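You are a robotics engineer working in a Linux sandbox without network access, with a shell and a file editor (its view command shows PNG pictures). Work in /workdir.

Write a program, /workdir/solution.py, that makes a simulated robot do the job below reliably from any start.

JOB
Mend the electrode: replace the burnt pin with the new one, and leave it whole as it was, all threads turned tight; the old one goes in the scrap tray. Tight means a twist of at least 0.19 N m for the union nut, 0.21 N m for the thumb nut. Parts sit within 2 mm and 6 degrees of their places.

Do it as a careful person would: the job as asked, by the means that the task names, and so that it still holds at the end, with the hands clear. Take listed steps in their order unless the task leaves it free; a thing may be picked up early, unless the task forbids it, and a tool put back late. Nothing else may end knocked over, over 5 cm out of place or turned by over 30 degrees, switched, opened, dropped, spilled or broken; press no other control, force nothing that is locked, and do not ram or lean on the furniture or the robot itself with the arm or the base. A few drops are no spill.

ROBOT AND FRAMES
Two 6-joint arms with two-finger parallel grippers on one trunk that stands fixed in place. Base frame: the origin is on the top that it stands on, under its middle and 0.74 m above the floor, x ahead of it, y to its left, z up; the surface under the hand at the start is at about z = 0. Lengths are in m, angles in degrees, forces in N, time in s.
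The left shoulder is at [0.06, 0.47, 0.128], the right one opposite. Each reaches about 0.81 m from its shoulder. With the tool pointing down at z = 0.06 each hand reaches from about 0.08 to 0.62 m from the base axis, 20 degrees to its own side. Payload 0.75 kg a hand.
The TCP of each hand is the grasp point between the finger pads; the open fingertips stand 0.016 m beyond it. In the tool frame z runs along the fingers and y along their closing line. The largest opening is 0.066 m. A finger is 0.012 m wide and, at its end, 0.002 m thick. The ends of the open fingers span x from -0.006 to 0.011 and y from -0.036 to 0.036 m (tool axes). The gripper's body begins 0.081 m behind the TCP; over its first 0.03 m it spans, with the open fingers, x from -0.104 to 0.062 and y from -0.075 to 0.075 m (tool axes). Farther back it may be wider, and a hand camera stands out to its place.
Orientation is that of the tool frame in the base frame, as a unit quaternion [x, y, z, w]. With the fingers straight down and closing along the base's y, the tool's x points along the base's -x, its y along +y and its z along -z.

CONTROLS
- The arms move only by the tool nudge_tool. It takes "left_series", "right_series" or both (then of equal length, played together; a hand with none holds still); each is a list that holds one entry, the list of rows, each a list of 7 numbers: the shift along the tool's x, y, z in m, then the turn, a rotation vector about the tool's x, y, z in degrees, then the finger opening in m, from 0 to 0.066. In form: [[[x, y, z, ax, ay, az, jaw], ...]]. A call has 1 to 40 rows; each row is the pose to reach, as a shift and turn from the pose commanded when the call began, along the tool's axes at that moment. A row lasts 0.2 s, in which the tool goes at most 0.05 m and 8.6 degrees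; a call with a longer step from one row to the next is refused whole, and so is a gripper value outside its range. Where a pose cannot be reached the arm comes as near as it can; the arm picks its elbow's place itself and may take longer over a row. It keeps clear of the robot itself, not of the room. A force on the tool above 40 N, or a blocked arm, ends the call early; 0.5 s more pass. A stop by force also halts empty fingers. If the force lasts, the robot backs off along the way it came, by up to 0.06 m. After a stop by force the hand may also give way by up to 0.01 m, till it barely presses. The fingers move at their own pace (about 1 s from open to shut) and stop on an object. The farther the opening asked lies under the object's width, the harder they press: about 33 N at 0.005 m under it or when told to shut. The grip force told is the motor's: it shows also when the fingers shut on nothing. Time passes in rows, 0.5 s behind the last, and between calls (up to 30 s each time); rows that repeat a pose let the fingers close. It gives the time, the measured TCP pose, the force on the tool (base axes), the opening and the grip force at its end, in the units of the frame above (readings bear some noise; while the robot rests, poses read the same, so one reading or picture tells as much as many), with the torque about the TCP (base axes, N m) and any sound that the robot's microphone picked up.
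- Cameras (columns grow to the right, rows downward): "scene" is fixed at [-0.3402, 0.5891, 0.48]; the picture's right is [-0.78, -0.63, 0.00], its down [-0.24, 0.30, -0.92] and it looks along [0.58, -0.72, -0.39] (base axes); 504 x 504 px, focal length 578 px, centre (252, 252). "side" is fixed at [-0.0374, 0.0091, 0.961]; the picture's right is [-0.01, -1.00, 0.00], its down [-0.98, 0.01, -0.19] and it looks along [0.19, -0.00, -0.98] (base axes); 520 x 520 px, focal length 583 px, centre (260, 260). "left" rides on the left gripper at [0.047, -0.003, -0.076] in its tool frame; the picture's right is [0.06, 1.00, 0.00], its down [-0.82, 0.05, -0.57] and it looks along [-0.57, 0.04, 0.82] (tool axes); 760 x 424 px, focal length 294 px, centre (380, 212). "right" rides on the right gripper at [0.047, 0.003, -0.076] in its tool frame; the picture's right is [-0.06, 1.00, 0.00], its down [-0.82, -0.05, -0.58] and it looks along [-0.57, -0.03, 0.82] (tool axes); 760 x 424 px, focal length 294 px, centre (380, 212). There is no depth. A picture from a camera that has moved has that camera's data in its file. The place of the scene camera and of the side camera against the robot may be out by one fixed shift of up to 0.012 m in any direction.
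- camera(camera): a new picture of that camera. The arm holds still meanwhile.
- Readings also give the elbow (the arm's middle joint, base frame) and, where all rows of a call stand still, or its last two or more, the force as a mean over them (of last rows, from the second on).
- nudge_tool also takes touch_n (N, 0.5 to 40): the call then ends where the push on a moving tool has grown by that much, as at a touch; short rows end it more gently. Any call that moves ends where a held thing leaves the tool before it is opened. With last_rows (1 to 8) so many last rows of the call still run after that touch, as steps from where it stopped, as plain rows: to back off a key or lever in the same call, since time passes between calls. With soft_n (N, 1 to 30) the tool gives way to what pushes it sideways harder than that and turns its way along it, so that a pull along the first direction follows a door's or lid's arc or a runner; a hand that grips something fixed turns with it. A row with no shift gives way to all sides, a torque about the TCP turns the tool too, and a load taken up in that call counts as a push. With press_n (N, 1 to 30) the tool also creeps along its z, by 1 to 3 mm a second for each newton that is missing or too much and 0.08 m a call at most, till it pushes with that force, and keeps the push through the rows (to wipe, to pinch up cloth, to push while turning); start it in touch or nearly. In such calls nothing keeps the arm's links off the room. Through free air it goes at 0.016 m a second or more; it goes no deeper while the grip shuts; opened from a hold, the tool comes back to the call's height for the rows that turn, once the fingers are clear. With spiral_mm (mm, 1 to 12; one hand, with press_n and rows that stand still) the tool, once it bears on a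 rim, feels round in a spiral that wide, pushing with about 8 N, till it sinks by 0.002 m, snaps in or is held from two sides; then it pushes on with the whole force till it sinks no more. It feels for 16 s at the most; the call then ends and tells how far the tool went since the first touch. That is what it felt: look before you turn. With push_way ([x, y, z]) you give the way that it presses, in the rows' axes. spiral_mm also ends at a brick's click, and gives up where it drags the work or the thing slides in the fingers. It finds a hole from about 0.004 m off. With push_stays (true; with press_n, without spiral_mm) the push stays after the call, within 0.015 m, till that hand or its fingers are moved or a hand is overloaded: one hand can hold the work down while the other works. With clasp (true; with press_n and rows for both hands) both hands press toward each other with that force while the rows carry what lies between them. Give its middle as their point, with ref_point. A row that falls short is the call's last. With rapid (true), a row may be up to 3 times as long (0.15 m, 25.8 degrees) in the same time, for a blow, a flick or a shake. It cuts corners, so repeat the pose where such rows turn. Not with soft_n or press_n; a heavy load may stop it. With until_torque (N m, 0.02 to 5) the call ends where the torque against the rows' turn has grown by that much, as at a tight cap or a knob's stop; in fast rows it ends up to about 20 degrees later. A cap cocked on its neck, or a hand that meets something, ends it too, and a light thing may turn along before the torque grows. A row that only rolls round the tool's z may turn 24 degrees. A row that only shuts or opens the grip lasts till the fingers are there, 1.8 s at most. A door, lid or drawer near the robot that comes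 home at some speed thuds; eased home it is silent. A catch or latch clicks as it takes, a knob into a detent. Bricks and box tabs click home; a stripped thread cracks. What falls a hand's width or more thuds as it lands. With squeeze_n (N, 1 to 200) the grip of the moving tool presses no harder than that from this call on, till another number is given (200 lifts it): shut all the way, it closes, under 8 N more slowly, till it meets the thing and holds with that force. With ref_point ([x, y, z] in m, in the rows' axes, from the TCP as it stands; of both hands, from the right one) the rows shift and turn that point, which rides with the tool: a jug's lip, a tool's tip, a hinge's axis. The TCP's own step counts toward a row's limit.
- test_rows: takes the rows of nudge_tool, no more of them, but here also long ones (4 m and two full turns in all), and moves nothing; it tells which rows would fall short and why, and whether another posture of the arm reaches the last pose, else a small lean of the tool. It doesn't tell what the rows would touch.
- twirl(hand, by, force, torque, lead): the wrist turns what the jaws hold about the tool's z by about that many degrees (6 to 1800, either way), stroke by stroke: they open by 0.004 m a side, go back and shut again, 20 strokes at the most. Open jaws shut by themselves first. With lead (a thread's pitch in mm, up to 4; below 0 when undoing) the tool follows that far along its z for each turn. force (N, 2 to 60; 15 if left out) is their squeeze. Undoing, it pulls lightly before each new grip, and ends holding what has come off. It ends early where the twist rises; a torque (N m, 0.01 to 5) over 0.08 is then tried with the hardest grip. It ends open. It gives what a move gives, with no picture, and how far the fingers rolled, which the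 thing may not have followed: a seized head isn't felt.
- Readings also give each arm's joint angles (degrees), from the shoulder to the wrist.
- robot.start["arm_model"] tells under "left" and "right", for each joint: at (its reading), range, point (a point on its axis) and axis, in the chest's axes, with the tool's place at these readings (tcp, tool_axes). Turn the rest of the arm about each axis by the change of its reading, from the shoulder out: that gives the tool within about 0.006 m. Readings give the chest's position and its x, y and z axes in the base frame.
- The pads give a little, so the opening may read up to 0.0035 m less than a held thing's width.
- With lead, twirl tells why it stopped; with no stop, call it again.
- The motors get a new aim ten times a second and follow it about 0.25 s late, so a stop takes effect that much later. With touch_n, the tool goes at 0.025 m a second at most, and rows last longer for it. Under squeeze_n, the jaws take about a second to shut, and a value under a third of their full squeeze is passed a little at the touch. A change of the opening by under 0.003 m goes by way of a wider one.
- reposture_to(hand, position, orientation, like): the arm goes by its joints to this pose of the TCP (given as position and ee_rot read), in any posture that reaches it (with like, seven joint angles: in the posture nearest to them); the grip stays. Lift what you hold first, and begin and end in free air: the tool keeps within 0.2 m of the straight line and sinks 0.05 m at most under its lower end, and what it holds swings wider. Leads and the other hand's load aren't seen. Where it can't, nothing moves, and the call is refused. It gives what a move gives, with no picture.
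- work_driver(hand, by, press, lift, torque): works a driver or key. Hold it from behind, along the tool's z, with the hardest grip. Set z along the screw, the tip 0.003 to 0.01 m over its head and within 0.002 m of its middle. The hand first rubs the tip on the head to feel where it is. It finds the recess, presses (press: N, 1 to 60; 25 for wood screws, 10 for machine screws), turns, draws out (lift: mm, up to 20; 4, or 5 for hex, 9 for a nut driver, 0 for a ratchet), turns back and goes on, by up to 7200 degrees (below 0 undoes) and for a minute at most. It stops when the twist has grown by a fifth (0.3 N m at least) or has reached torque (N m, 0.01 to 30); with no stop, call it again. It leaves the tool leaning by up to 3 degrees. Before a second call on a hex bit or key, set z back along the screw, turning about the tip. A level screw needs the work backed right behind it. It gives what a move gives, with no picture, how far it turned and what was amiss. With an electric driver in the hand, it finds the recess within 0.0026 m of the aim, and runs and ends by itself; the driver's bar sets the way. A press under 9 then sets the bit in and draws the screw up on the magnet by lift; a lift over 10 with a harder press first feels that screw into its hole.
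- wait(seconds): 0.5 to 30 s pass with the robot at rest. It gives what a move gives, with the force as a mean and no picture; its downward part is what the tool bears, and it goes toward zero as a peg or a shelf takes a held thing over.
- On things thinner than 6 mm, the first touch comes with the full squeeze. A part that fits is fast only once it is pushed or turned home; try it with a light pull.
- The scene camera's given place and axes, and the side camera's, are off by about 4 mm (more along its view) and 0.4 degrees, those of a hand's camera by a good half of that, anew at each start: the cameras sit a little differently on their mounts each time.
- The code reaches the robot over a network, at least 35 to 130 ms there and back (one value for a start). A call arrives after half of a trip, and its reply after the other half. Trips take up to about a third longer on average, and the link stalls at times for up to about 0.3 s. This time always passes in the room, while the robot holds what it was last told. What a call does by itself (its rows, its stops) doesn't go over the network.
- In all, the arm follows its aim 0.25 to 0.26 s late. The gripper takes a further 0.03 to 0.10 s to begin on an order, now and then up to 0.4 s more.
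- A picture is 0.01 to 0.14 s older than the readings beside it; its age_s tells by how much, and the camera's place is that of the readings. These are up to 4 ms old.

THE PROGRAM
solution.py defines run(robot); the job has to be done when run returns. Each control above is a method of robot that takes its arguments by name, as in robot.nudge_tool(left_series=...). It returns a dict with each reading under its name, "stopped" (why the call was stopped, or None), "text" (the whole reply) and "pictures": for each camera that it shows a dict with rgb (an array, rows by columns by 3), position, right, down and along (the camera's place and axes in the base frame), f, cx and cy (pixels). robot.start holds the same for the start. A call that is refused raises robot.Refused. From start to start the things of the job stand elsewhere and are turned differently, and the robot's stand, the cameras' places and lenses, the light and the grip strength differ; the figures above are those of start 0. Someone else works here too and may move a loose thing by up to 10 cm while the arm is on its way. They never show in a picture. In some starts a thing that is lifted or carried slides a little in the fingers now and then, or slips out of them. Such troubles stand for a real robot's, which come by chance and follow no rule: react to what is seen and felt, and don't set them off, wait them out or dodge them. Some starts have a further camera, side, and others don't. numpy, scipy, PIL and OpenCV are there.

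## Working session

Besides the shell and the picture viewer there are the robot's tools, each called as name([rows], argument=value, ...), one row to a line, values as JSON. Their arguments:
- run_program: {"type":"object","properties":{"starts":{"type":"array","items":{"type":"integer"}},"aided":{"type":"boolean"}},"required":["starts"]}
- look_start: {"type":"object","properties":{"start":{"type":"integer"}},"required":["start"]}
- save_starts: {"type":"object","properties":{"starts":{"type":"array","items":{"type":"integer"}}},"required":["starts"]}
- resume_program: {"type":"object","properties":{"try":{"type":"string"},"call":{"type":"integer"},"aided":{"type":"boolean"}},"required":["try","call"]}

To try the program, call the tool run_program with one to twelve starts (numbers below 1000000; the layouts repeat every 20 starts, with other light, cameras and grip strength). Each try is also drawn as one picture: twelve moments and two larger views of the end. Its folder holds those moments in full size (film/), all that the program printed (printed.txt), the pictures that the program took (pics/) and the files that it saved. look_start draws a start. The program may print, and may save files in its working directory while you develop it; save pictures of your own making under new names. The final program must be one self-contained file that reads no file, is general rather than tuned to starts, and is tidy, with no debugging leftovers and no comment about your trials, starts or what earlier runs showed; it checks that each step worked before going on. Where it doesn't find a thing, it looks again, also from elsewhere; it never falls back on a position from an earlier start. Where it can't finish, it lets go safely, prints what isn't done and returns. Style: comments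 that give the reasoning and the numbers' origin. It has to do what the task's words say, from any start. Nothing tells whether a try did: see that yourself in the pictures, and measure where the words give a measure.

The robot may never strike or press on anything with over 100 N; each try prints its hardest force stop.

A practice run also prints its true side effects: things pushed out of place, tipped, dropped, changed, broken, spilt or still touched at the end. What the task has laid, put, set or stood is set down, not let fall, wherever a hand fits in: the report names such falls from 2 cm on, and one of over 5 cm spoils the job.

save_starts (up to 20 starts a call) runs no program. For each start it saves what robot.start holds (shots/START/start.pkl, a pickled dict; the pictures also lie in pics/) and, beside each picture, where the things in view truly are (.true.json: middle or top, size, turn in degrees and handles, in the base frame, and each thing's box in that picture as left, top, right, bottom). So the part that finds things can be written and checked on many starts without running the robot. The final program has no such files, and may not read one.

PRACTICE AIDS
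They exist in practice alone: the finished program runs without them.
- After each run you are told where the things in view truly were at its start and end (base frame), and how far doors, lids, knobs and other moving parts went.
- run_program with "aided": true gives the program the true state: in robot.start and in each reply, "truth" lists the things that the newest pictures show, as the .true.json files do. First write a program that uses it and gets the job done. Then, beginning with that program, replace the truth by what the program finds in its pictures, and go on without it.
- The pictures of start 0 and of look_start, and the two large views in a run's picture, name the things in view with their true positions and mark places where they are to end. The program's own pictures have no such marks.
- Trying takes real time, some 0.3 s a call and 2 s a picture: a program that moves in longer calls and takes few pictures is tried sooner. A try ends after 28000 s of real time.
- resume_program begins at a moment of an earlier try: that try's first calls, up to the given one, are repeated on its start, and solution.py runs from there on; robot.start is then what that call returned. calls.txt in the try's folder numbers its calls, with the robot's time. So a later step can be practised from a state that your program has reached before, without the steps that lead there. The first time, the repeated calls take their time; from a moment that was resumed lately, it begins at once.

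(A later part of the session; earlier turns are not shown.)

```bash
cd /workdir/dev; cat p3_arm.py p4_things.py
```

```text
# ---------------------------------------------------------------- one arm: true pose and exact moves

# The camera in the tool's frame, as the task gives it (mm, and the picture's right and line of sight).
MOUNTS = {'left': ((47, -3, -76), (0.0598, 0.9982, 0), (-0.5738, 0.0349, 0.8183)),
          'right': ((47, 3, -76), (-0.0598, 0.9982, 0), (-0.5738, -0.0349, 0.8183))}
JOINTS = [0, 1, 3, 4, 5, 6]   # the third of the seven listed joints is fixed
WIDE_OPEN = 0.066
# How far each joint stays behind its command through friction, as seen in slow steps to and fro.
SLACK = np.array([0.2, 0.8, 0.6, 0.25, 0.28, 0.25]) * DEG


class Trouble(Exception):
    """A step could not be done."""


class Slipped(Trouble):
    """The part has left the fingers."""


class Arm:
    """Knows where the hand truly is. The readings are put right by 20 unknowns, learnt from pictures:
    the joints' zeros (6), the sag of shoulder and elbow with reach (2), the arm's stand against the
    jig (6) and the camera's seat on the hand (6)."""

    def __init__(self, robot, name):
        self.robot, self.name = robot, name
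        model, chest = robot.start['arm_model'][name], np.array(robot.start['chest position'])
        self.home = np.array(model['at'])[JOINTS] * DEG
        self.limits = np.array(model['range'])[JOINTS] * DEG
        self.points = np.array(model['point'])[JOINTS] + chest
        self.axes = np.array(model['axis'])[JOINTS]
        self.axes /= np.linalg.norm(self.axes, axis=1, keepdims=True)
        self.home_tool = pose(robot.start[name + '_position'],
                              Rotation.from_matrix(np.array(model['tool_axes']).T).as_matrix())
        self.shoulder = self.points[1]
        self.side = np.sign(self.shoulder[1])
        self.clockwise = np.sign(self.axes[5] @ self.home_tool[:3, 2])   # the arms are mirror images
        place, right, along = (np.array(v, float) for v in MOUNTS[name])
        self.mount = pose(place * MM, Rotation.from_matrix(np.c_[right, np.cross(along, right), along]).as_matrix())
        self.errors = np.zeros(20)
        # The task's 2 to 6 degrees at the tool come to about 1.5 degrees a joint. The stand is loose
        # along the bench, because the jig's place is fixed from a first, rough sighting.
        self.prior = np.diag(1 / np.r_[np.array([0.7, 0.7, 1, 1.5, 1.5, 2]) * DEG, 0.01, 0.01,
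                                       np.array([25, 25, 1]) * MM, np.array([0.3, 0.3, 4]) * DEG,
                                       [1.7 * MM] * 3, [0.2 * DEG] * 3] ** 2)
        self.doubt = np.linalg.inv(self.prior)
        self.sightings = []
        self.holding, self.in_hand, self.practised = None, None, False
        self.take(robot.start)
        self.jaw = min(WIDE_OPEN, self.opening)
        # Rows count from the commanded pose, which is never told: it is tracked for each joint,
        # together with the joint's slack, by a Kalman filter.
        self.command, self.slack = self.q.copy(), SLACK.copy()
        self.track = np.array([np.diag([s / 2, s / 4]) ** 2 for s in SLACK])

    # ---- kinematics

    def chain(self, q):
        """The tool's pose for joint angles q, and the joints' axes and points."""
        T, axes, points = np.eye(4), [], []
        for axis, point, angle in zip(self.axes, self.points, q - self.home):
            axes.append(T[:3, :3] @ axis)
            points.append(apply(T, point))
            rot = turn(axis * angle)
            T = T @ pose(point - rot @ point, rot)
        return T @ self.home_tool, np.array(axes), np.array(points)

    def model(self, q, errors):
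        """The true tool pose for the readings q, and its twist (tool axes) per joint and per unknown."""
        _, axes, points = self.chain(q)
        lever = (np.cross(points[4] - points[1:3], [0, 0, -1]) * axes[1:3]).sum(1)
        T, axes, points = self.chain(q + errors[:6] + np.r_[0, lever * errors[6:8], 0, 0, 0])
        per_joint = adjoint(inv(T)) @ np.c_[np.cross(points, axes), axes].T
        T = twist(errors[8:14]) @ T
        return T, per_joint, np.c_[per_joint, per_joint[:, 1:3] * lever, adjoint(inv(T))]

    def solve(self, goal, q, errors):
        """Joint angles near q that bring the tool to the goal, or None if there are none."""
        for _ in range(30):
            T, per_joint, _ = self.model(q, errors)
            miss = untwist(inv(T) @ goal)
            if np.abs(miss).max() < 1e-5:
                return q
            step = np.linalg.solve(per_joint.T @ per_joint + 1e-6 * np.eye(6), per_joint.T @ miss)
            q = q + step / max(1, np.abs(step).max() / 0.4)
        return None

    def take(self, reply):
        """Keeps a reply's readings. The angles come in 0.1 degrees, the pose finer: so use the pose."""
        self.reply = reply
        read = pose(reply[self.name + '_position'], Rotation.from_quat(reply[self.name + '_ee_rot']).as_matrix())
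        q = np.array(reply[self.name + '_joint angles'])[JOINTS] * DEG
        fine = self.solve(read, q, np.zeros(20))
        self.q = q if fine is None else fine
        self.opening = reply[self.name + '_opening']
        self.torque = reply[self.name + '_wrist_torque'][2]

    @property
    def tool(self):
        return self.model(self.q, self.errors)[0]

    @property
    def calibrated(self):
        return any(q is not None for q, *_ in self.sightings)

    @property
    def rolled(self):
        """The last joint's angle, clockwise from above."""
        return self.clockwise * self.q[5]

    @property
    def lens(self):
        """The camera in the tool's frame."""
        return self.mount @ twist(self.errors[14:])

    # ---- learning from pictures

    def look(self):
        view = View(self.robot.camera(camera=self.name)['pictures'][self.name])
        view.arm, view.q, view.opening = self, self.q, self.opening
        if all(q is not None for q, *_ in self.sightings) and not self.holding:
            self.learn_lens(view)
        view.mask_fingers(inv(self.lens), self.opening)
        return view

    def camera(self, view):
        """Where the camera stood for this picture, by all that has been learnt up to now."""
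        return self.model(view.q, self.errors)[0] @ self.lens

    def expect(self, q, thing, errors):
        """A thing's pose in the camera's frame, and how it twists with each unknown. With q None the
        thing is the tool itself."""
        lens = self.mount @ twist(errors[14:])
        if q is None:
            return inv(lens), -np.c_[np.zeros((6, 14)), adjoint(lens)]
        tool, _, per_unknown = self.model(q, errors)
        back = inv(thing) @ tool
        return inv(back @ lens), -np.c_[adjoint(back) @ per_unknown, adjoint(back @ lens)]

    def learn(self, q, thing, fit):
        """Adds a sighting and fits the unknowns anew. The model is good near where it was fitted, so
        a sighting counts the less the farther from here it was made; one that is at odds with the
        rest counts less too."""
        weak = np.linalg.inv(spread(20, 10))
        self.sightings.append((q, thing, fit.T @ twist(np.linalg.solve(fit.information + weak, fit.pull)),
                               np.linalg.inv(fit.information + weak)))
        for round_ in range(4):
            here = self.tool
            normal, right = self.prior.copy(), -self.prior @ self.errors
            for q, thing, seen, noise in self.sightings[:6] + self.sightings[6:][-24:]:
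                expected, J = self.expect(q, thing, self.errors)
                if q is not None:
                    tool = thing @ inv(expected) @ inv(self.lens)
                    away = untwist(inv(here) @ tool)
                    away = np.linalg.norm(away[:3]) + 0.02 * np.linalg.norm(away[3:])
                    carry = adjoint(inv(thing) @ tool)
                    noise = noise + carry @ spread(0.1 + 8 * away, 0.08 + 2 * away) @ carry.T
                weight = np.linalg.inv(noise)
                miss = untwist(inv(expected) @ seen)
                if round_:
                    weight = weight / (1 + miss @ weight @ miss / 12)
                normal += J.T @ weight @ J
                right += J.T @ weight @ miss
            self.errors = self.errors + np.linalg.solve(normal, right)
        self.doubt = np.linalg.inv(normal)

    def learn_lens(self, view):
        """Finds the camera's seat from where the empty fingers show in its picture."""
        expected, J = self.expect(None, None, self.errors)
        fit = view.fit(expected, J @ self.doubt @ J.T, finger_edges(view.opening), (), expected,
                       (10, 8, 6, 4, 2.5, 1.5, 1, 0.7))
        if fit.share > 0.75:
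            self.learn(None, None, fit)

    # ---- moving

    def posture(self, goal):
        """Joint angles for the goal with the wrist bent down and clear of all stops, or None."""
        q = np.r_[self.q[:3], 0, 80 * DEG, 0]
        q[5] = self.clockwise * wrap(yaw_of(self.chain(q)[0]) - yaw_of(goal))
        q = self.solve(goal, q, self.errors)
        if q is not None:
            q[5] = wrap(q[5])
            # Nearly stretched (elbow under 25 degrees) or with a straight wrist, small moves of the tool
            # take large ones of the joints.
            if (np.abs(q - self.limits.mean(1)) < np.ptp(self.limits, axis=1) / 2 - 6 * DEG).all() \
                    and q[2] > 25 * DEG and q[4] > 15 * DEG:
                return q
        return None

    def play(self, rows, **options):
        """Plays rows and tells whether they ran to their end."""
        self.take(self.robot.nudge_tool(**{self.name + '_series': [np.array(rows, float).tolist()]}, **options))
        if self.reply['stopped']:
            self.lose_track()
        if self.holding and (self.opening < 0.003 or 'left the tool' in (self.reply['stopped'] or '')):
            raise Slipped(f'the {self.holding.name} slipped out of the {self.name} hand')
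        return not self.reply['stopped']

    def send(self, commands, **options):
        """Plays commanded joint angles as rows."""
        while commands:
            back, rows = inv(self.chain(self.command)[0]), []
            for q in commands[:40]:
                x = untwist(back @ self.chain(q)[0])
                if np.linalg.norm(x[3:]) > 165 * DEG:   # past a half turn the rotation vector would flip
                    break
                rows.append([*x[:3], *x[3:] / DEG, self.jaw])
            if not self.play(rows, **options):
                return False
            self.command, commands = commands[len(rows) - 1].copy(), commands[len(rows):]
        return True

    def lose_track(self):
        """After a call that set the command by itself, take it to be where the arm is."""
        self.command = self.q.copy()
        self.track[:, 0, 0] += self.slack ** 2

    def path(self, goals, step):
        """Joint angles along straight lines through the goals, `step` apart, easing in at the end."""
        path, start = [self.q], self.tool
        for goal in goals:
            x = untwist(inv(start) @ goal)
            count = int(np.ceil(max(np.linalg.norm(x[:3]) / step, np.linalg.norm(x[3:]) / (7 * DEG), 1)))
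            shares = list(np.arange(1, count + 1) / count)
            if goal is goals[-1] and np.linalg.norm(x[:3]) > 0.004:
                shares[-1:] = [1 - 0.35 / count, 1 - 0.1 / count, 1]
            for share in shares:
                q = self.solve(start @ twist(share * x), path[-1], self.errors)
                if q is None:
                    raise Trouble(f'the {self.name} arm does not reach {goal[:3, 3].round(3)}')
                path.append(q)
            start = goal

    def move(self, *goals, step=0.025, free=True, **options):
        """Moves the true tool through the goals. Each joint is commanded ahead by its slack; at the end
        the command is taken back to the middle of the slack, so that the arm neither creeps on nor
        leans. `free` says that nothing will hold it back, so its lag tells the command and the slack."""
        path = self.path(goals, step)
        way, mark, commands = np.zeros(6), path[0].copy(), []
        for q in path[1:]:
            moved = np.abs(q - mark) > 0.02 * DEG
            way[moved], mark[moved] = np.sign(q - mark)[moved], q[moved]
            commands.append(q + way * self.slack)
        commands += [commands[-1]] * 2 + [path[-1]]
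        if not self.send(self.thin(commands), **options):
            return False
        self.track[:, 0, 0] += (0.03 * DEG) ** 2 + (0.003 * np.abs(path[-1] - path[0])) ** 2
        for j in np.nonzero(free * way * (self.q - path[0]) * np.sign(way * (path[-1] - path[0])) > 0.05 * DEG)[0]:
            # The joint stopped one true slack short of the command that was held.
            h = np.array([1, -way[j]])
            gain = self.track[j] @ h / (h @ self.track[j] @ h + (0.06 * DEG) ** 2)
            shift, more = gain * (self.q[j] - path[-1][j])
            self.command[j] += shift
            self.slack[j] = np.clip(self.slack[j] + more, 0.4 * SLACK[j], 2 * SLACK[j])
            self.track[j] -= np.outer(gain, h @ self.track[j])
        return True

    def thin(self, commands):
        """Splits each step that is longer than a row may be (0.05 m, 8.6 degrees)."""
        rows, last = [], self.command
        for q in commands:
            x = untwist(inv(self.chain(last)[0]) @ self.chain(q)[0])
            count = int(max(np.linalg.norm(x[:3]) / 0.045, np.linalg.norm(x[3:]) / (8 * DEG))) + 1
            rows += [last + (q - last) * k / count for k in range(1, count + 1)]
            last = q
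        return rows

    def miss(self, goal):
        """How far the tool is from the goal: the shift in the base's axes, and the angle."""
        tool = self.tool
        return goal[:3, 3] - tool[:3, 3], np.linalg.norm(untwist(inv(tool) @ goal)[3:])

    def settle(self, goal, within=0.5 * MM):
        """Corrects until the tool stands on the goal; the height may be off by twice as much."""
        for _ in range(5):
            shift, angle = self.miss(goal)
            if np.hypot(*shift[:2]) < within and abs(shift[2]) < 2 * within and angle < within / MM * DEG:
                return
            self.move(goal)

    def set_jaw(self, jaw):
        self.jaw = min(jaw, WIDE_OPEN)
        self.play([[0, 0, 0, 0, 0, 0, self.jaw]] * 2)

    def roll(self, angle, jaw, rise=0.0, rate=23 * DEG, hold=0, **options):
        """Sets the jaw, then turns the last joint alone (clockwise from above if positive), rising along
        the tool's axis as a nut does on its thread."""
        self.jaw = jaw
        shares = [*np.linspace(0, 1, int(abs(angle) / rate) + 2), *[1] * hold]
        if not self.play([[0, 0, -rise * share, 0, 0, angle * share / DEG, jaw] for share in shares], **options):
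            return False
        self.command = self.solve(self.chain(self.command)[0] @ pose(-rise * UP), self.command, np.zeros(20))
        self.command = self.command + [0, 0, 0, 0, 0, self.clockwise * angle]
        return True


# ---------------------------------------------------------------- the things of the job

# Hues in degrees. The bench and the steel parts have too little colour to count as any of them.
RED, BROWN, COPPER, BRASS = (-12, 11), (12, 32), (12, 36), (34, 66)


class Thing:
    """A thing with its shape, its pose T (None while unknown), its tint, the tilts in degrees that it
    can rest at, and the turn after which it looks the same (0 if it is round)."""

    def __init__(self, name, shape, tint=None, rests=(0,), period=0, T=None):
        self.name, self.shape, self.tint, self.rests, self.period, self.T = name, shape, tint, rests, period, T
        self.astray = False   # true when it has fallen, or is for another reason not at T
        self.clouds = [solid.cloud() for solid in shape]
        self.cloud = np.vstack(self.clouds)
        self.low, self.high = self.cloud.min(0), self.cloud.max(0)
        self.middle = (self.low + self.high) / 2
        self.size = np.linalg.norm(self.high - self.middle)

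    @property
    def place(self):
        return apply(self.T, self.middle)

    def resting(self, xy, floor, rot):
        """Its pose when it lies turned by rot on a floor of that height, with its middle over xy."""
        return pose([*(xy[:2] - (rot @ self.middle)[:2]), floor - (self.cloud @ rot[2]).min()], rot)

    def turns(self, tilt):
        """The ways it can be turned at this tilt, close enough for a fit to bridge the gaps."""
        period = self.period if tilt % 180 == 0 else 360
        return [turn(yaw * DEG * UP) @ turn([0, tilt * DEG, 0])
                for yaw in np.arange(0, max(period, 1), 10 if self.size > 0.03 else 20)]


class Part(Thing):
    """A part of the electrode. In mm: its seat on the jig (x, z), the height at which its foot comes
    free of the rest, its width between the fingers, the TCP's height over its foot for a grip from
    above, and the height of the place to grip it by when it has fallen over. A nut has a thread:
    its pitch in mm and the number of turns."""

    def __init__(self, name, shape, tint, rests, seat, free, width, grip, belly, thread=None, tight=0, period=0):
        super().__init__(name, shape, tint, rests, period)
        self.seat = pose([seat[0] * MM, 0, seat[1] * MM])
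        self.free, self.width, self.grip, self.belly = free * MM, width * MM, grip * MM, belly * MM
        self.pitch, self.turns_on = (thread[0] * MM, thread[1]) if thread else (0, 0)
        # Where it comes to rest when it is dropped into place: a nut on the start of its thread.
        self.loose = raised(self.seat, self.pitch * self.turns_on)
        # In the tool's frame when it is gripped from above, on the middle of the pads.
        self.upright_hold = inv(fingers_down([PAD[0], 0, self.grip], 0))
        self.undone = 0.0   # turns from its seat
        self.jaw, self.tight = min(self.width + 0.014, WIDE_OPEN), tight

    def gap(self, T, points):
        """How near it comes at pose T to the points or to the bench."""
        return min(box_gap(apply(inv(T), points), self.low, self.high), apply(T, corners(self.low, self.high))[:, 2].min())


# All sizes are in mm, measured from hand camera pictures taken from several sides. The jig's frame is on
# the bench under the electrode's axis, with x along the plate.
STUDS = (58, -58)
PLATE_TOP, TRAY_FLOOR, HOLDER_FLOOR = 10 * MM, 4 * MM, 4 * MM
JIG = ([Solid(0, 9.3, 1.5, 'tb', core=(84, 54)), Solid(10, 26, 21, ''), Solid(26, 59.9, 14.9, 'th', holes=[(0, 0, 8.9)])]
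       + [Solid(10, 11, 7.4, 't', at=(x, y)) for x in (-75, 75) for y in (-45, 45)]
       + [Solid(10, 72, 8, 'tbs', at=(x, 0)) for x in STUDS] + [Solid(72, 96.8, 3.9, 't', at=(x, 0), r_top=3) for x in STUDS])
TRAY = [Solid(0, 3.9, 8, '', core=(57, 42)), Solid(0, 27.5, 8, 't', core=(57, 42), hollow=True)]
HOLDER = [Solid(0, 16, 5, 'tbh', core=(20, 20), holes=[(0, 0, 8.8)])]
PIN = [Solid(0, 10, 8, 'tbs'), Solid(10, 56, 5, 's'), Solid(56, 66, 5, 'st', r_top=1.2)]
SLEEVE = [Solid(0, 24, 8, 'tbshu', holes=[(0, 0, 5.45)])]
FACE = [Solid(0, 3.6, 14.75, 'tbsu', holes=[(0, 0, 8.9)]), Solid(3.6, 27.8, 11.9, 'tbsh', holes=[(0, 0, 5.75)])]
UNION_NUT = [Solid(0, 12, 20.7, 'bsu', holes=[(0, 0, 15.4)]), Solid(12, 17.9, 20.7, 'tshu', holes=[(0, 0, 12.8)])]
GUARD = [Solid(0, 9.6, 6.9, 'tbh', core=(65, 18), holes=[(0, 0, 14.2)] + [(x, 0, 4.8) for x in STUDS])]
THUMB_NUT = [Solid(0, 6, 8.9, 'tbsu', holes=[(0, 0, 4.4)]), Solid(6, 17.9, 13.7, 'tbsh', holes=[(0, 0, 4.4)])]
# The robot's trunk: a foot, and a pole that leans back by 0.42 m a metre.
TRUNK = [Solid(0, 50, 48, ''), Solid(50, 95, 40, '')] + [
    Solid(z, z + 30, 22, '', at=(-0.42 * (z - 75), 0)) for z in range(95, 400, 30)]
ARM_FOOT = [Solid(0, 60, 110, '')]


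# ---------------------------------------------------------------- room for the hand

TIP = 0.0155                            # the fingertips' z in the tool's frame
PAD = np.array([0.003, 0.0, 0.0115])    # the middle of the pads near the tips, which is where they bear
# The gripper's body as the task gives it, drawn out backward to take in the wrist, and the camera.
HAND_BOXES = np.array([[[-104, -75, -200], [62, 75, -81]], [[30, -25, -110], [70, 25, -62]]]) * MM


def box_gap(points, low, high):
    return np.maximum(low - points, points - high).max(1).min(initial=1)


def corners(low, high):
    return np.stack(np.meshgrid(*np.c_[low, high]), -1).reshape(-1, 3)


def hand_gaps(tool, jaw, points):
    """How near the fingers come to the points or to the bench, and how near the rest of the hand. The
    fingertips may graze the bench, so they count as 4 mm farther from it than they are."""
    points = apply(inv(tool), points)
    x, y, z = points.T
    back = np.clip(TIP - z, 0, 0.09)   # the fingers widen from their tips by the slopes of FINGER_EDGES
    fingers = np.max([-0.001 - 0.37 * back - x, x - 0.0085 - 0.2 * back, z - TIP, -0.081 - z,
                      jaw / 2 - np.abs(y), np.abs(y) - jaw / 2 - 0.002 - 0.45 * back], axis=0)
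    tips = apply(tool, corners([-0.001, -jaw / 2, TIP], [0.0085, jaw / 2, TIP]))
    return np.array([min(fingers.min(initial=1), tips[:, 2].min() + 0.004),
                     min(min(box_gap(points, *box), apply(tool, corners(*box))[:, 2].min()) for box in HAND_BOXES)])


class Bench:
    """A map of where the bench is bare, in cells of 5 mm."""

    CELL, LOW, HIGH = 0.005, np.array([-0.3, -0.55]), np.array([0.6, 0.55])

    def __init__(self, views, jig, things):
        x, y = np.meshgrid(*(np.arange(a, b, self.CELL) for a, b in zip(self.LOW, self.HIGH)), indexing='ij')
        self.cells = np.stack([x, y, 0 * x], -1)
        bare = np.zeros(x.shape, np.uint8)
        for view in views:
            back = inv(view.arm.camera(view))
            seen = apply(back, self.cells)
            ok = view.shows(seen)
            u, v = view.project(seen[ok]).round().astype(int).T
            bare[ok] |= self.bare_pixels(view, view.outline(apply(back @ jig.T, jig.cloud), 15))[v, u]
        # Under the known things the bench is taken to go on, since they are reckoned with by their shapes.
        for thing in things:
            points = apply(thing.T, thing.cloud)
            hull = cv2.convexHull(np.stack(self.index(points[points[:, 2] < 0.1])[::-1], 1).astype(np.int32))
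            cv2.fillConvexPoly(bare, hull, 1)
            cv2.polylines(bare, [hull], True, 1, 5)
        bare = cv2.morphologyEx(bare, cv2.MORPH_CLOSE, np.ones((5, 5), np.uint8))
        self.room = cv2.distanceTransform(bare, cv2.DIST_L2, 5) * self.CELL
        # What else stands there is of unknown height. It is taken to rise from its border by 2 in 1,
        # a little steeper than the leaflet leans.
        heights = np.minimum(2 * cv2.distanceTransform(1 - bare, cv2.DIST_L2, 5) * self.CELL, 0.27)
        slope = (self.cells + heights[..., None] * UP)[::3, ::3].reshape(-1, 3)
        self.cloud = slope[(slope[:, 2] > 0) & (slope[:, 2] < 0.27)]

    @staticmethod
    def bare_pixels(view, near_jig):
        """The bench is the patch without edges that lies around the jig, and any other of the same colour."""
        smooth = ~cv2.dilate(view.edgy(0.035).astype(np.uint8), np.ones((3, 3))).astype(bool) & (view.blind == 0)
        count, labels, stats, _ = cv2.connectedComponentsWithStats(smooth.astype(np.uint8), connectivity=4)
        contact = np.bincount(labels[near_jig], minlength=count)
        large = [k for k in np.argsort(-contact) if k and stats[k, cv2.CC_STAT_AREA] > 1500]
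        if not large or not contact[large[0]]:
            return np.zeros_like(smooth)
        colours = np.log([view.rgb[labels == k].mean(0) + 1 for k in large])
        return np.isin(labels, [k for k, colour in zip(large, colours)
                                if np.abs(colour - colours[0]).max() < 0.25 and np.ptp(colour - colours[0]) < 0.06])

    def index(self, points):
        return tuple(np.clip(((points[:, :2] - self.LOW) / self.CELL).round().astype(int),
                             0, np.array(self.cells.shape[:2]) - 1).T)

    def room_at(self, points):
        """How far the points are from the border of the bare bench."""
        return self.room[self.index(points)]

    def surrounds(self, point, radius):
        """Whether much of a circle round the point is bare bench, as it is not round the leaflet's pictures."""
        a = np.arange(16) * np.pi / 8
        return (self.room_at(point[:2] + radius * np.c_[np.cos(a), np.sin(a)]) > 0).mean() > 0.45
```

```bash
cd /workdir/dev; cat p5_scene.py
```

```text
# ---------------------------------------------------------------- where things are, and ways between them

MARGIN = 0.012       # room kept in free moves, which stray by up to 6 mm
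FOUND = 0.58         # share of a shape's edges that a right pose explains at the least


class Scene:
    """Keeps track of all things, looks for them, and moves the hands among them."""

    def __init__(self, robot):
        self.arms = [Arm(robot, name) for name in ('left', 'right')]
        self.jig, self.trunk = Thing('jig', JIG), Thing('trunk', TRUNK, T=np.eye(4))
        self.feet = [Thing('arm', ARM_FOOT, T=pose([*arm.shoulder[:2], 0])) for arm in self.arms]
        self.tray, self.holder = Thing('scrap tray', TRAY, RED, period=180), Thing('holder', HOLDER, period=90)
        self.thumb_nuts = [Part('thumb nut', THUMB_NUT, BRASS, (0, 51, 90, 180), (x, 82), free=97, width=27.4,
                                grip=18.5, belly=12, thread=(1.25, 6.4), tight=0.21) for x in STUDS]
        self.guard = Part('spatter guard', GUARD, BROWN, (0,), (0, 72), free=106, width=49.8, grip=17, belly=5,
                          period=180)
        self.union_nut = Part('union nut', UNION_NUT, BRASS, (0, 90, 180), (0, 52), free=106, width=41.4, grip=19,
                              belly=9, thread=(1.5, 3.05), tight=0.19)
        self.face = Part('electrode face', FACE, COPPER, (0, 97, 180), (0, 60), free=106, width=23.8, grip=24.5,
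                         belly=14)
        self.sleeve = Part('sleeve', SLEEVE, None, (0, 90), (0, 50), free=106, width=16, grip=28.5, belly=12)
        self.old_pin, self.new_pin = (Part(name, PIN, None, (0, 94), (0, 40), free=60, width=10, grip=50, belly=30)
                                      for name in ('burnt pin', 'new pin'))
        self.assembly = [*self.thumb_nuts, self.guard, self.union_nut, self.face, self.sleeve, self.old_pin]
        self.electrode = Thing('electrode', JIG + [solid.moved(part.seat[:3, 3]) for part in self.assembly[:5]
                                                   for solid in part.shape], BROWN, period=180)
        self.things = [self.jig, self.trunk, *self.feet, self.tray, self.holder, self.new_pin, *self.assembly]
        self.bench, self.busy = None, None

    def known(self, *but):
        return [thing for thing in self.things if thing.T is not None and thing not in but]

    def arm_near(self, point):
        return min(self.arms, key=lambda arm: np.linalg.norm(arm.shoulder - point))

    # ---- moving among the things

    def obstacles(self, *but):
        clouds = [apply(thing.T, thing.cloud) for thing in self.known(*but)]
        return np.vstack(clouds + ([self.bench.cloud] if self.bench else []))

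    def cleared(self, arm, tool, points):
        """The tool pose, raised till the hand and what it holds have room."""
        points = points[np.linalg.norm(points[:, :2] - tool[:2, 3], axis=1) < 0.23]
        while tool[2, 3] < 0.32:
            gap = hand_gaps(tool, arm.jaw, points).min()
            if arm.holding:
                gap = min(gap, arm.holding.gap(tool @ arm.in_hand, points))
            if gap > MARGIN:
                break
            tool = raised(tool, max(MARGIN - gap, 0.004))
        return tool

    def travel(self, arm, goal):
        """Goes to the goal, or as far above it as leaves room. The way is straight for the joints, so the
        wrist turns the way that it can, and it is lifted over whatever stands near it."""
        if self.busy not in (None, arm):
            self.rest(self.busy)
        self.busy = arm
        points = self.obstacles(arm.holding)
        goal = self.cleared(arm, goal, points)
        end = arm.posture(goal)
        if end is None:
            raise Trouble(f'the {arm.name} arm does not reach {goal[:3, 3].round(3)}')
        x = untwist(inv(arm.tool) @ goal)
        rows = int(max(np.linalg.norm(x[:3]) / 0.022, np.linalg.norm(x[3:]) / (6 * DEG),
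                       abs(end[5] - arm.q[5]) / (9 * DEG))) + 1
        way = [arm.model(q, arm.errors)[0] for q in np.linspace(arm.q, end, 2 * rows + 1)]
        need = np.array([self.cleared(arm, tool, points)[2, 3] for tool in way])
        # Each needed height holds 15 mm to both sides, since the arm cuts corners, and falls off beyond.
        along = np.r_[0, np.cumsum([np.linalg.norm((a - b)[:2, 3]) + 0.1 * np.linalg.norm((a - b)[:3, 1])
                                    for a, b in zip(way, way[1:])])]
        lifted = need > [tool[2, 3] + 1e-6 for tool in way]
        heights = np.where(lifted, need, 0) - 1.5 * np.maximum(np.abs(along - along[:, None]) - 0.015, 0)
        way = [raised(tool, max(z - tool[2, 3], 0)) for tool, z in zip(way, heights.max(1))][::2]
        way = [tool for tool in way if np.abs(tool - arm.tool).max() > 1e-4 and np.abs(tool - goal).max() > 1e-4]
        if not arm.move(*way, goal, step=0.03, free=True):
            raise Trouble(f'the {arm.name} arm was stopped on its way: {arm.reply["stopped"]}')

    def rest(self, arm):
        """Back over its own side, where it is out of the other arm's way and above all things."""
        self.busy = arm
        self.travel(arm, fingers_down([0.17, arm.side * 0.31, 0.25], 0))
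        self.busy = None

    def look_down(self, arm, point, yaw=0.0):
        """A picture taken with the open, empty hand at or over the point; None if that is out of reach."""
        arm.jaw = WIDE_OPEN
        goal = self.cleared(arm, fingers_down(point, yaw), self.obstacles())
        if goal[2, 3] > point[2] + 0.12 or arm.posture(goal) is None:
            return None
        self.travel(arm, goal)
        return self.look(arm)

    # ---- seeing

    def look(self, arm):
        """Takes a picture. Where the jig is near, it also tells anew where the hand truly is."""
        view = arm.look()
        if arm.holding:
            arm.holding.T = arm.tool @ arm.in_hand
        if np.linalg.norm((arm.tool - self.jig.T)[:2, 3]) < 0.075:
            self.sight(view, self.jig, self.known(self.jig))
        return view

    def sight(self, view, landmark, others):
        arm, back = view.arm, inv(view.arm.camera(view))
        expected, J = arm.expect(view.q, self.jig.T, arm.errors)
        carry = adjoint(inv(arm.lens @ expected))
        fit = view.match(expected, J @ arm.doubt @ J.T + carry @ spread(0.5, 0.2) @ carry.T, landmark.shape,
                         [(other.shape, back @ other.T) for other in others])
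        if fit.share > FOUND - 0.08:
            arm.learn(view.q, self.jig.T, fit)
        return fit.share > FOUND - 0.08

    def in_front(self, view, thing, T):
        """The other things that may hide this one at pose T, with their poses in the camera's frame."""
        back = inv(view.arm.camera(view))
        here = apply(back @ T, thing.middle)
        others = []
        for other in self.known(thing):
            there = apply(back, other.place)
            nearest = here * np.clip(there @ here / (here @ here), 0, 1)
            if np.linalg.norm(there - nearest) < thing.size + other.size:
                others.append((other.shape, back @ other.T))
        return others

    def fit(self, view, thing, T, doubt, slide=True):
        """Fits the thing near the pose T. The fit's pose is in the bench's frame."""
        camera = view.arm.camera(view)
        fit = view.match(inv(camera) @ T, doubt, thing.shape, self.in_front(view, thing, T), slide)
        fit.T = camera @ fit.T
        return fit

    def floors(self, point):
        """The heights on which a loose thing may lie near this point."""
        levels = [0.0]
        for thing, level in ((self.jig, PLATE_TOP), (self.tray, TRAY_FLOOR), (self.holder, self.holder.high[2]),
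                             (self.guard, self.guard.high[2])):
            if thing.T is not None:
                outside = (np.abs(apply(inv(thing.T), point) - thing.middle) - (thing.high - thing.middle))[:2].max()
                if outside < 0.01:
                    levels.append(thing.T[2, 3] + level)
        return levels

    def guesses(self, view, thing, uv, reach):
        """For each tilt that the thing can rest at, its best pose on the line of sight through uv."""
        camera = view.arm.camera(view)
        eye, ray = camera[:3, 3], camera[:3, :3] @ view.ray(uv)
        floors = {0.0}
        if isinstance(thing, Part):
            floors = {floor for z in (0.01, 0.09) for floor in self.floors(eye + ray * (z - eye[2]) / ray[2])}
        for tilt in thing.rests:
            tried = []
            for floor in floors:
                for rot in thing.turns(tilt):
                    height = apply(thing.resting(eye, floor, rot), thing.middle)[2]
                    T = thing.resting(eye + ray * (height - eye[2]) / ray[2], floor, rot)
                    slid = view.slide(inv(camera) @ T, thing.shape, reach)
                    place = apply(camera @ slid.T, thing.middle)
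                    place = eye + (place - eye) * (height - eye[2]) / (place[2] - eye[2])
                    if not floor or floor in self.floors(place):
                        tried.append((slid.share * slid.count ** 0.25, thing.resting(place, floor, rot)))
            # Before an arm has learnt its errors, the bench seems higher or lower and aslant to it.
            rough = 1 if view.arm.calibrated else 4
            fits = [self.fit(view, thing, T, spread(2 * rough, np.array([1.5 * rough, 1.5 * rough, 10]), T), False)
                    for _, T in sorted(tried, key=lambda pair: -pair[0])[:3]]
            if fits:
                yield max(fits, key=lambda fit: fit.score)

    def spot(self, view, thing):
        """The poses at which the thing shows in this picture, the best first. They are looked for where
        the picture has the thing's tint or, if it has none, edges that no known thing explains."""
        camera = view.arm.camera(view)
        eye, radius = camera[:3, 3], view.f * min(thing.size, 0.05) / camera[2, 3]
        mask = view.tinted(thing.tint) if thing.tint else view.edgy(0.03)
        for other in self.known(thing):
            seen = inv(camera) @ other.T
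            if other in (self.jig, self.tray, self.holder, self.guard) and not (thing.tint and thing.tint == other.tint):
                if not thing.tint:   # a thing may lie on these, so only their own edges are left out
                    mask &= ~view.near_edges(seen, other.shape, 4)
            elif not (isinstance(other, Part) and thing.tint and thing.tint != other.tint):
                for cloud in other.clouds:
                    mask &= ~view.outline(apply(seen, cloud), 3)
        fits, tried = [], 0
        for uv in view.patches(mask, radius, 0.08):
            ray = camera[:3, :3] @ view.ray(uv)
            point = eye + ray * (thing.middle[2] - eye[2]) / ray[2]
            # Beyond 50 degrees from straight down, things are too far off to be made out.
            if tried < 4 and ray[2] < -0.64 and (not self.bench or self.bench.surrounds(point, thing.size + 0.02)):
                fits += self.guesses(view, thing, uv, 0.6 * radius + 4)
                tried += 1
        return sorted((fit for fit in fits if fit.share > FOUND - 0.08), key=lambda fit: -fit.score)

    def best_spot(self, views, thing):
        """The view that shows the thing best, and its fit there; None if none shows it."""
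        found = [(view, fit) for view in views for fit in self.spot(view, thing)[:1] if fit.share > FOUND]
        return max(found, key=lambda pair: pair[1].score, default=None)

    def measure(self, view, thing):
        """Puts the thing's pose right if it shows within some millimetres of where it should be."""
        fit = self.fit(view, thing, thing.T, spread(np.array([3, 3, 1]), np.array([0.7, 0.7, 4]), thing.T))
        if fit.share > FOUND:
            thing.T = fit.T
        return fit.share > FOUND

    def on_axis(self, view, part):
        """The part's best fit at any height over its seat, where it ends if it sticks or slides back."""
        seat = self.jig.T @ part.seat
        doubt = spread(np.array([0.7, 0.7, 3]), np.array([3, 3, 1]), seat)
        return max((self.fit(view, part, raised(seat, height), doubt, False)
                    for height in np.arange(0, part.free - seat[2, 3], 0.006)), key=lambda fit: fit.score)

    def inspect(self, thing, place):
        """Looks at the place from close above and from two sides, which tells top from bottom, and sets
        the thing's pose if both pictures bear one out."""
        arm, views = self.arm_near(place), []
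        for yaw in (0, -80, 80, -160):
            if len(views) < 2:
                view = self.look_down(arm, place + (0.035 + thing.size) * UP, yaw * arm.side * DEG)
                views += [view] if view else []
        found = []
        for first, second in zip(views, views[::-1]):
            seen = apply(inv(arm.camera(first)), place)
            fits = list(self.guesses(first, thing, first.project(seen), first.f * 0.012 / seen[2]))
            if isinstance(thing, Part) and np.linalg.norm((place - (self.jig.T @ thing.seat)[:3, 3])[:2]) < 0.015:
                fits.append(self.on_axis(first, thing))
            for fit in fits:
                fit = self.fit(first, thing, fit.T, spread(2, 8), False)   # it may lean on something
                other = self.fit(second, thing, fit.T, spread(1, 2), False)
                if fit.share + other.share > 2 * FOUND:
                    found.append((fit.score + other.score, fit.T @ twist(untwist(inv(fit.T) @ other.T) / 2)))
        if found:
            thing.T = max(found, key=lambda pair: pair[0])[1]
        return bool(found)

    def search(self, thing):
        """Looks for a thing that is not where it was, in strips ever farther from there."""
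        was, thing.T = thing.place, None
        near_seat = isinstance(thing, Part) and np.linalg.norm((was - (self.jig.T @ thing.seat)[:3, 3])[:2]) < 0.015
        if near_seat and self.inspect(thing, np.r_[was[:2], apply(thing.seat, thing.middle)[2]]):
            return
        looked = []
        for step in (0, -0.09, 0.09, -0.18, 0.18, -0.27, 0.27):
            for way, turned in (([1, 0], False), ([0, 1], True)):
                point = np.r_[was[:2] + step * np.array(way), 0.12 + 1.5 * thing.size]
                arm = self.arm_near(point)
                view = self.look_down(arm, point, -turned * arm.side * np.pi / 2)
                for fit in self.spot(view, thing) if view else ():
                    place = apply(fit.T, thing.middle)
                    if all(np.linalg.norm(place - other) > 0.01 for other in looked):
                        looked.append(place)
                        if self.inspect(thing, place):
                            return
        thing.T = pose(was - thing.middle)
        raise Trouble(f'the {thing.name} is nowhere to be seen')

    # ---- the first look round

    def scan(self, arm, x):
        """Pictures from high up over the arm's own half of the bench, looking across it. The clear strip of
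        a picture is 0.17 m deep there, so steps of 0.1 m leave no gaps."""
        views = []
        for y in (0.34, 0.24, 0.14):
            self.travel(arm, fingers_down([x, arm.side * y, 0.27], -arm.side * np.pi / 2))
            views.append(arm.look())
        return views

    def survey(self):
        """Finds the electrode, the tray, the new pin and the bare bench; looks on where one is missing."""
        for arm in self.arms:   # the leaflet, 0.27 m tall, may stand right before the hands
            arm.move(fingers_down([*arm.tool[:2, 3], 0.31], 0), fingers_down([0.17, arm.side * 0.31, 0.28], 0), step=0.035)
        views = []
        for x in (0.14, 0.26, 0.02):
            views += [view for arm in self.arms for view in self.scan(arm, x)]
            if self.make_out(views):
                return
        missing = [thing.name for thing in (self.jig, self.tray, self.holder) if thing.T is None]
        raise Trouble('not found: ' + ', '.join(missing))

    def make_out(self, views):
        if self.jig.T is None and not self.find_electrode(views):
            return False
        for thing in (self.tray, self.holder):
            self.bench = Bench(views, self.jig, self.known())
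            found = self.best_spot(views, thing) if thing.T is None else None
            if found:
                thing.T = upright([*found[1].T[:2, 3], 0], yaw_of(found[1].T))
        if self.holder.T is None or self.tray.T is None:
            return False
        self.new_pin.T = raised(self.holder.T, HOLDER_FLOOR)
        self.bench = Bench(views, self.jig, self.known())
        return True

    def find_electrode(self, views):
        """The first sighting fixes the jig's place for good; all that follows is measured against it."""
        found = [self.best_spot([view for view in views if view.arm is arm], self.electrode) for arm in self.arms]
        if None in found:
            return False
        self.jig.T = upright([*found[0][1].T[:2, 3], 0], yaw_of(found[0][1].T))
        for view, fit in found:
            flipped = abs(wrap(yaw_of(fit.T) - yaw_of(self.jig.T))) > np.pi / 2
            seen = inv(view.arm.camera(view)) @ fit.T @ upright([0, 0, 0], flipped * np.pi)
            view.arm.learn(view.q, self.jig.T, view.match(seen, spread(5, 3), self.electrode.shape, (), False))
        for view in views:
            if view not in dict(found):
                self.sight(view, self.electrode, ())
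        stand = twist(np.mean([arm.errors[8:14] for arm in self.arms], axis=0))
        for thing in (self.trunk, *self.feet):
            thing.T = stand @ thing.T
        for part in self.assembly:
            part.T = self.jig.T @ part.seat
        return True

    def calibrate(self, arm):
        """Learns the arm's errors where it will work: over the electrode, from three sides."""
        seen = 0
        for height, yaw in ((0.18, -60), (0.16, 60), (0.14, 0), (0.16, -30), (0.14, 30)):
            self.travel(arm, fingers_down(self.jig.T[:3, 3] + height * UP, yaw * arm.side * DEG))
            seen += self.sight(arm.look(), self.electrode, ())
            if seen == 3:
                arm.practised = True
                return
        raise Trouble(f'the {arm.name} camera does not make out the electrode from near by')
```

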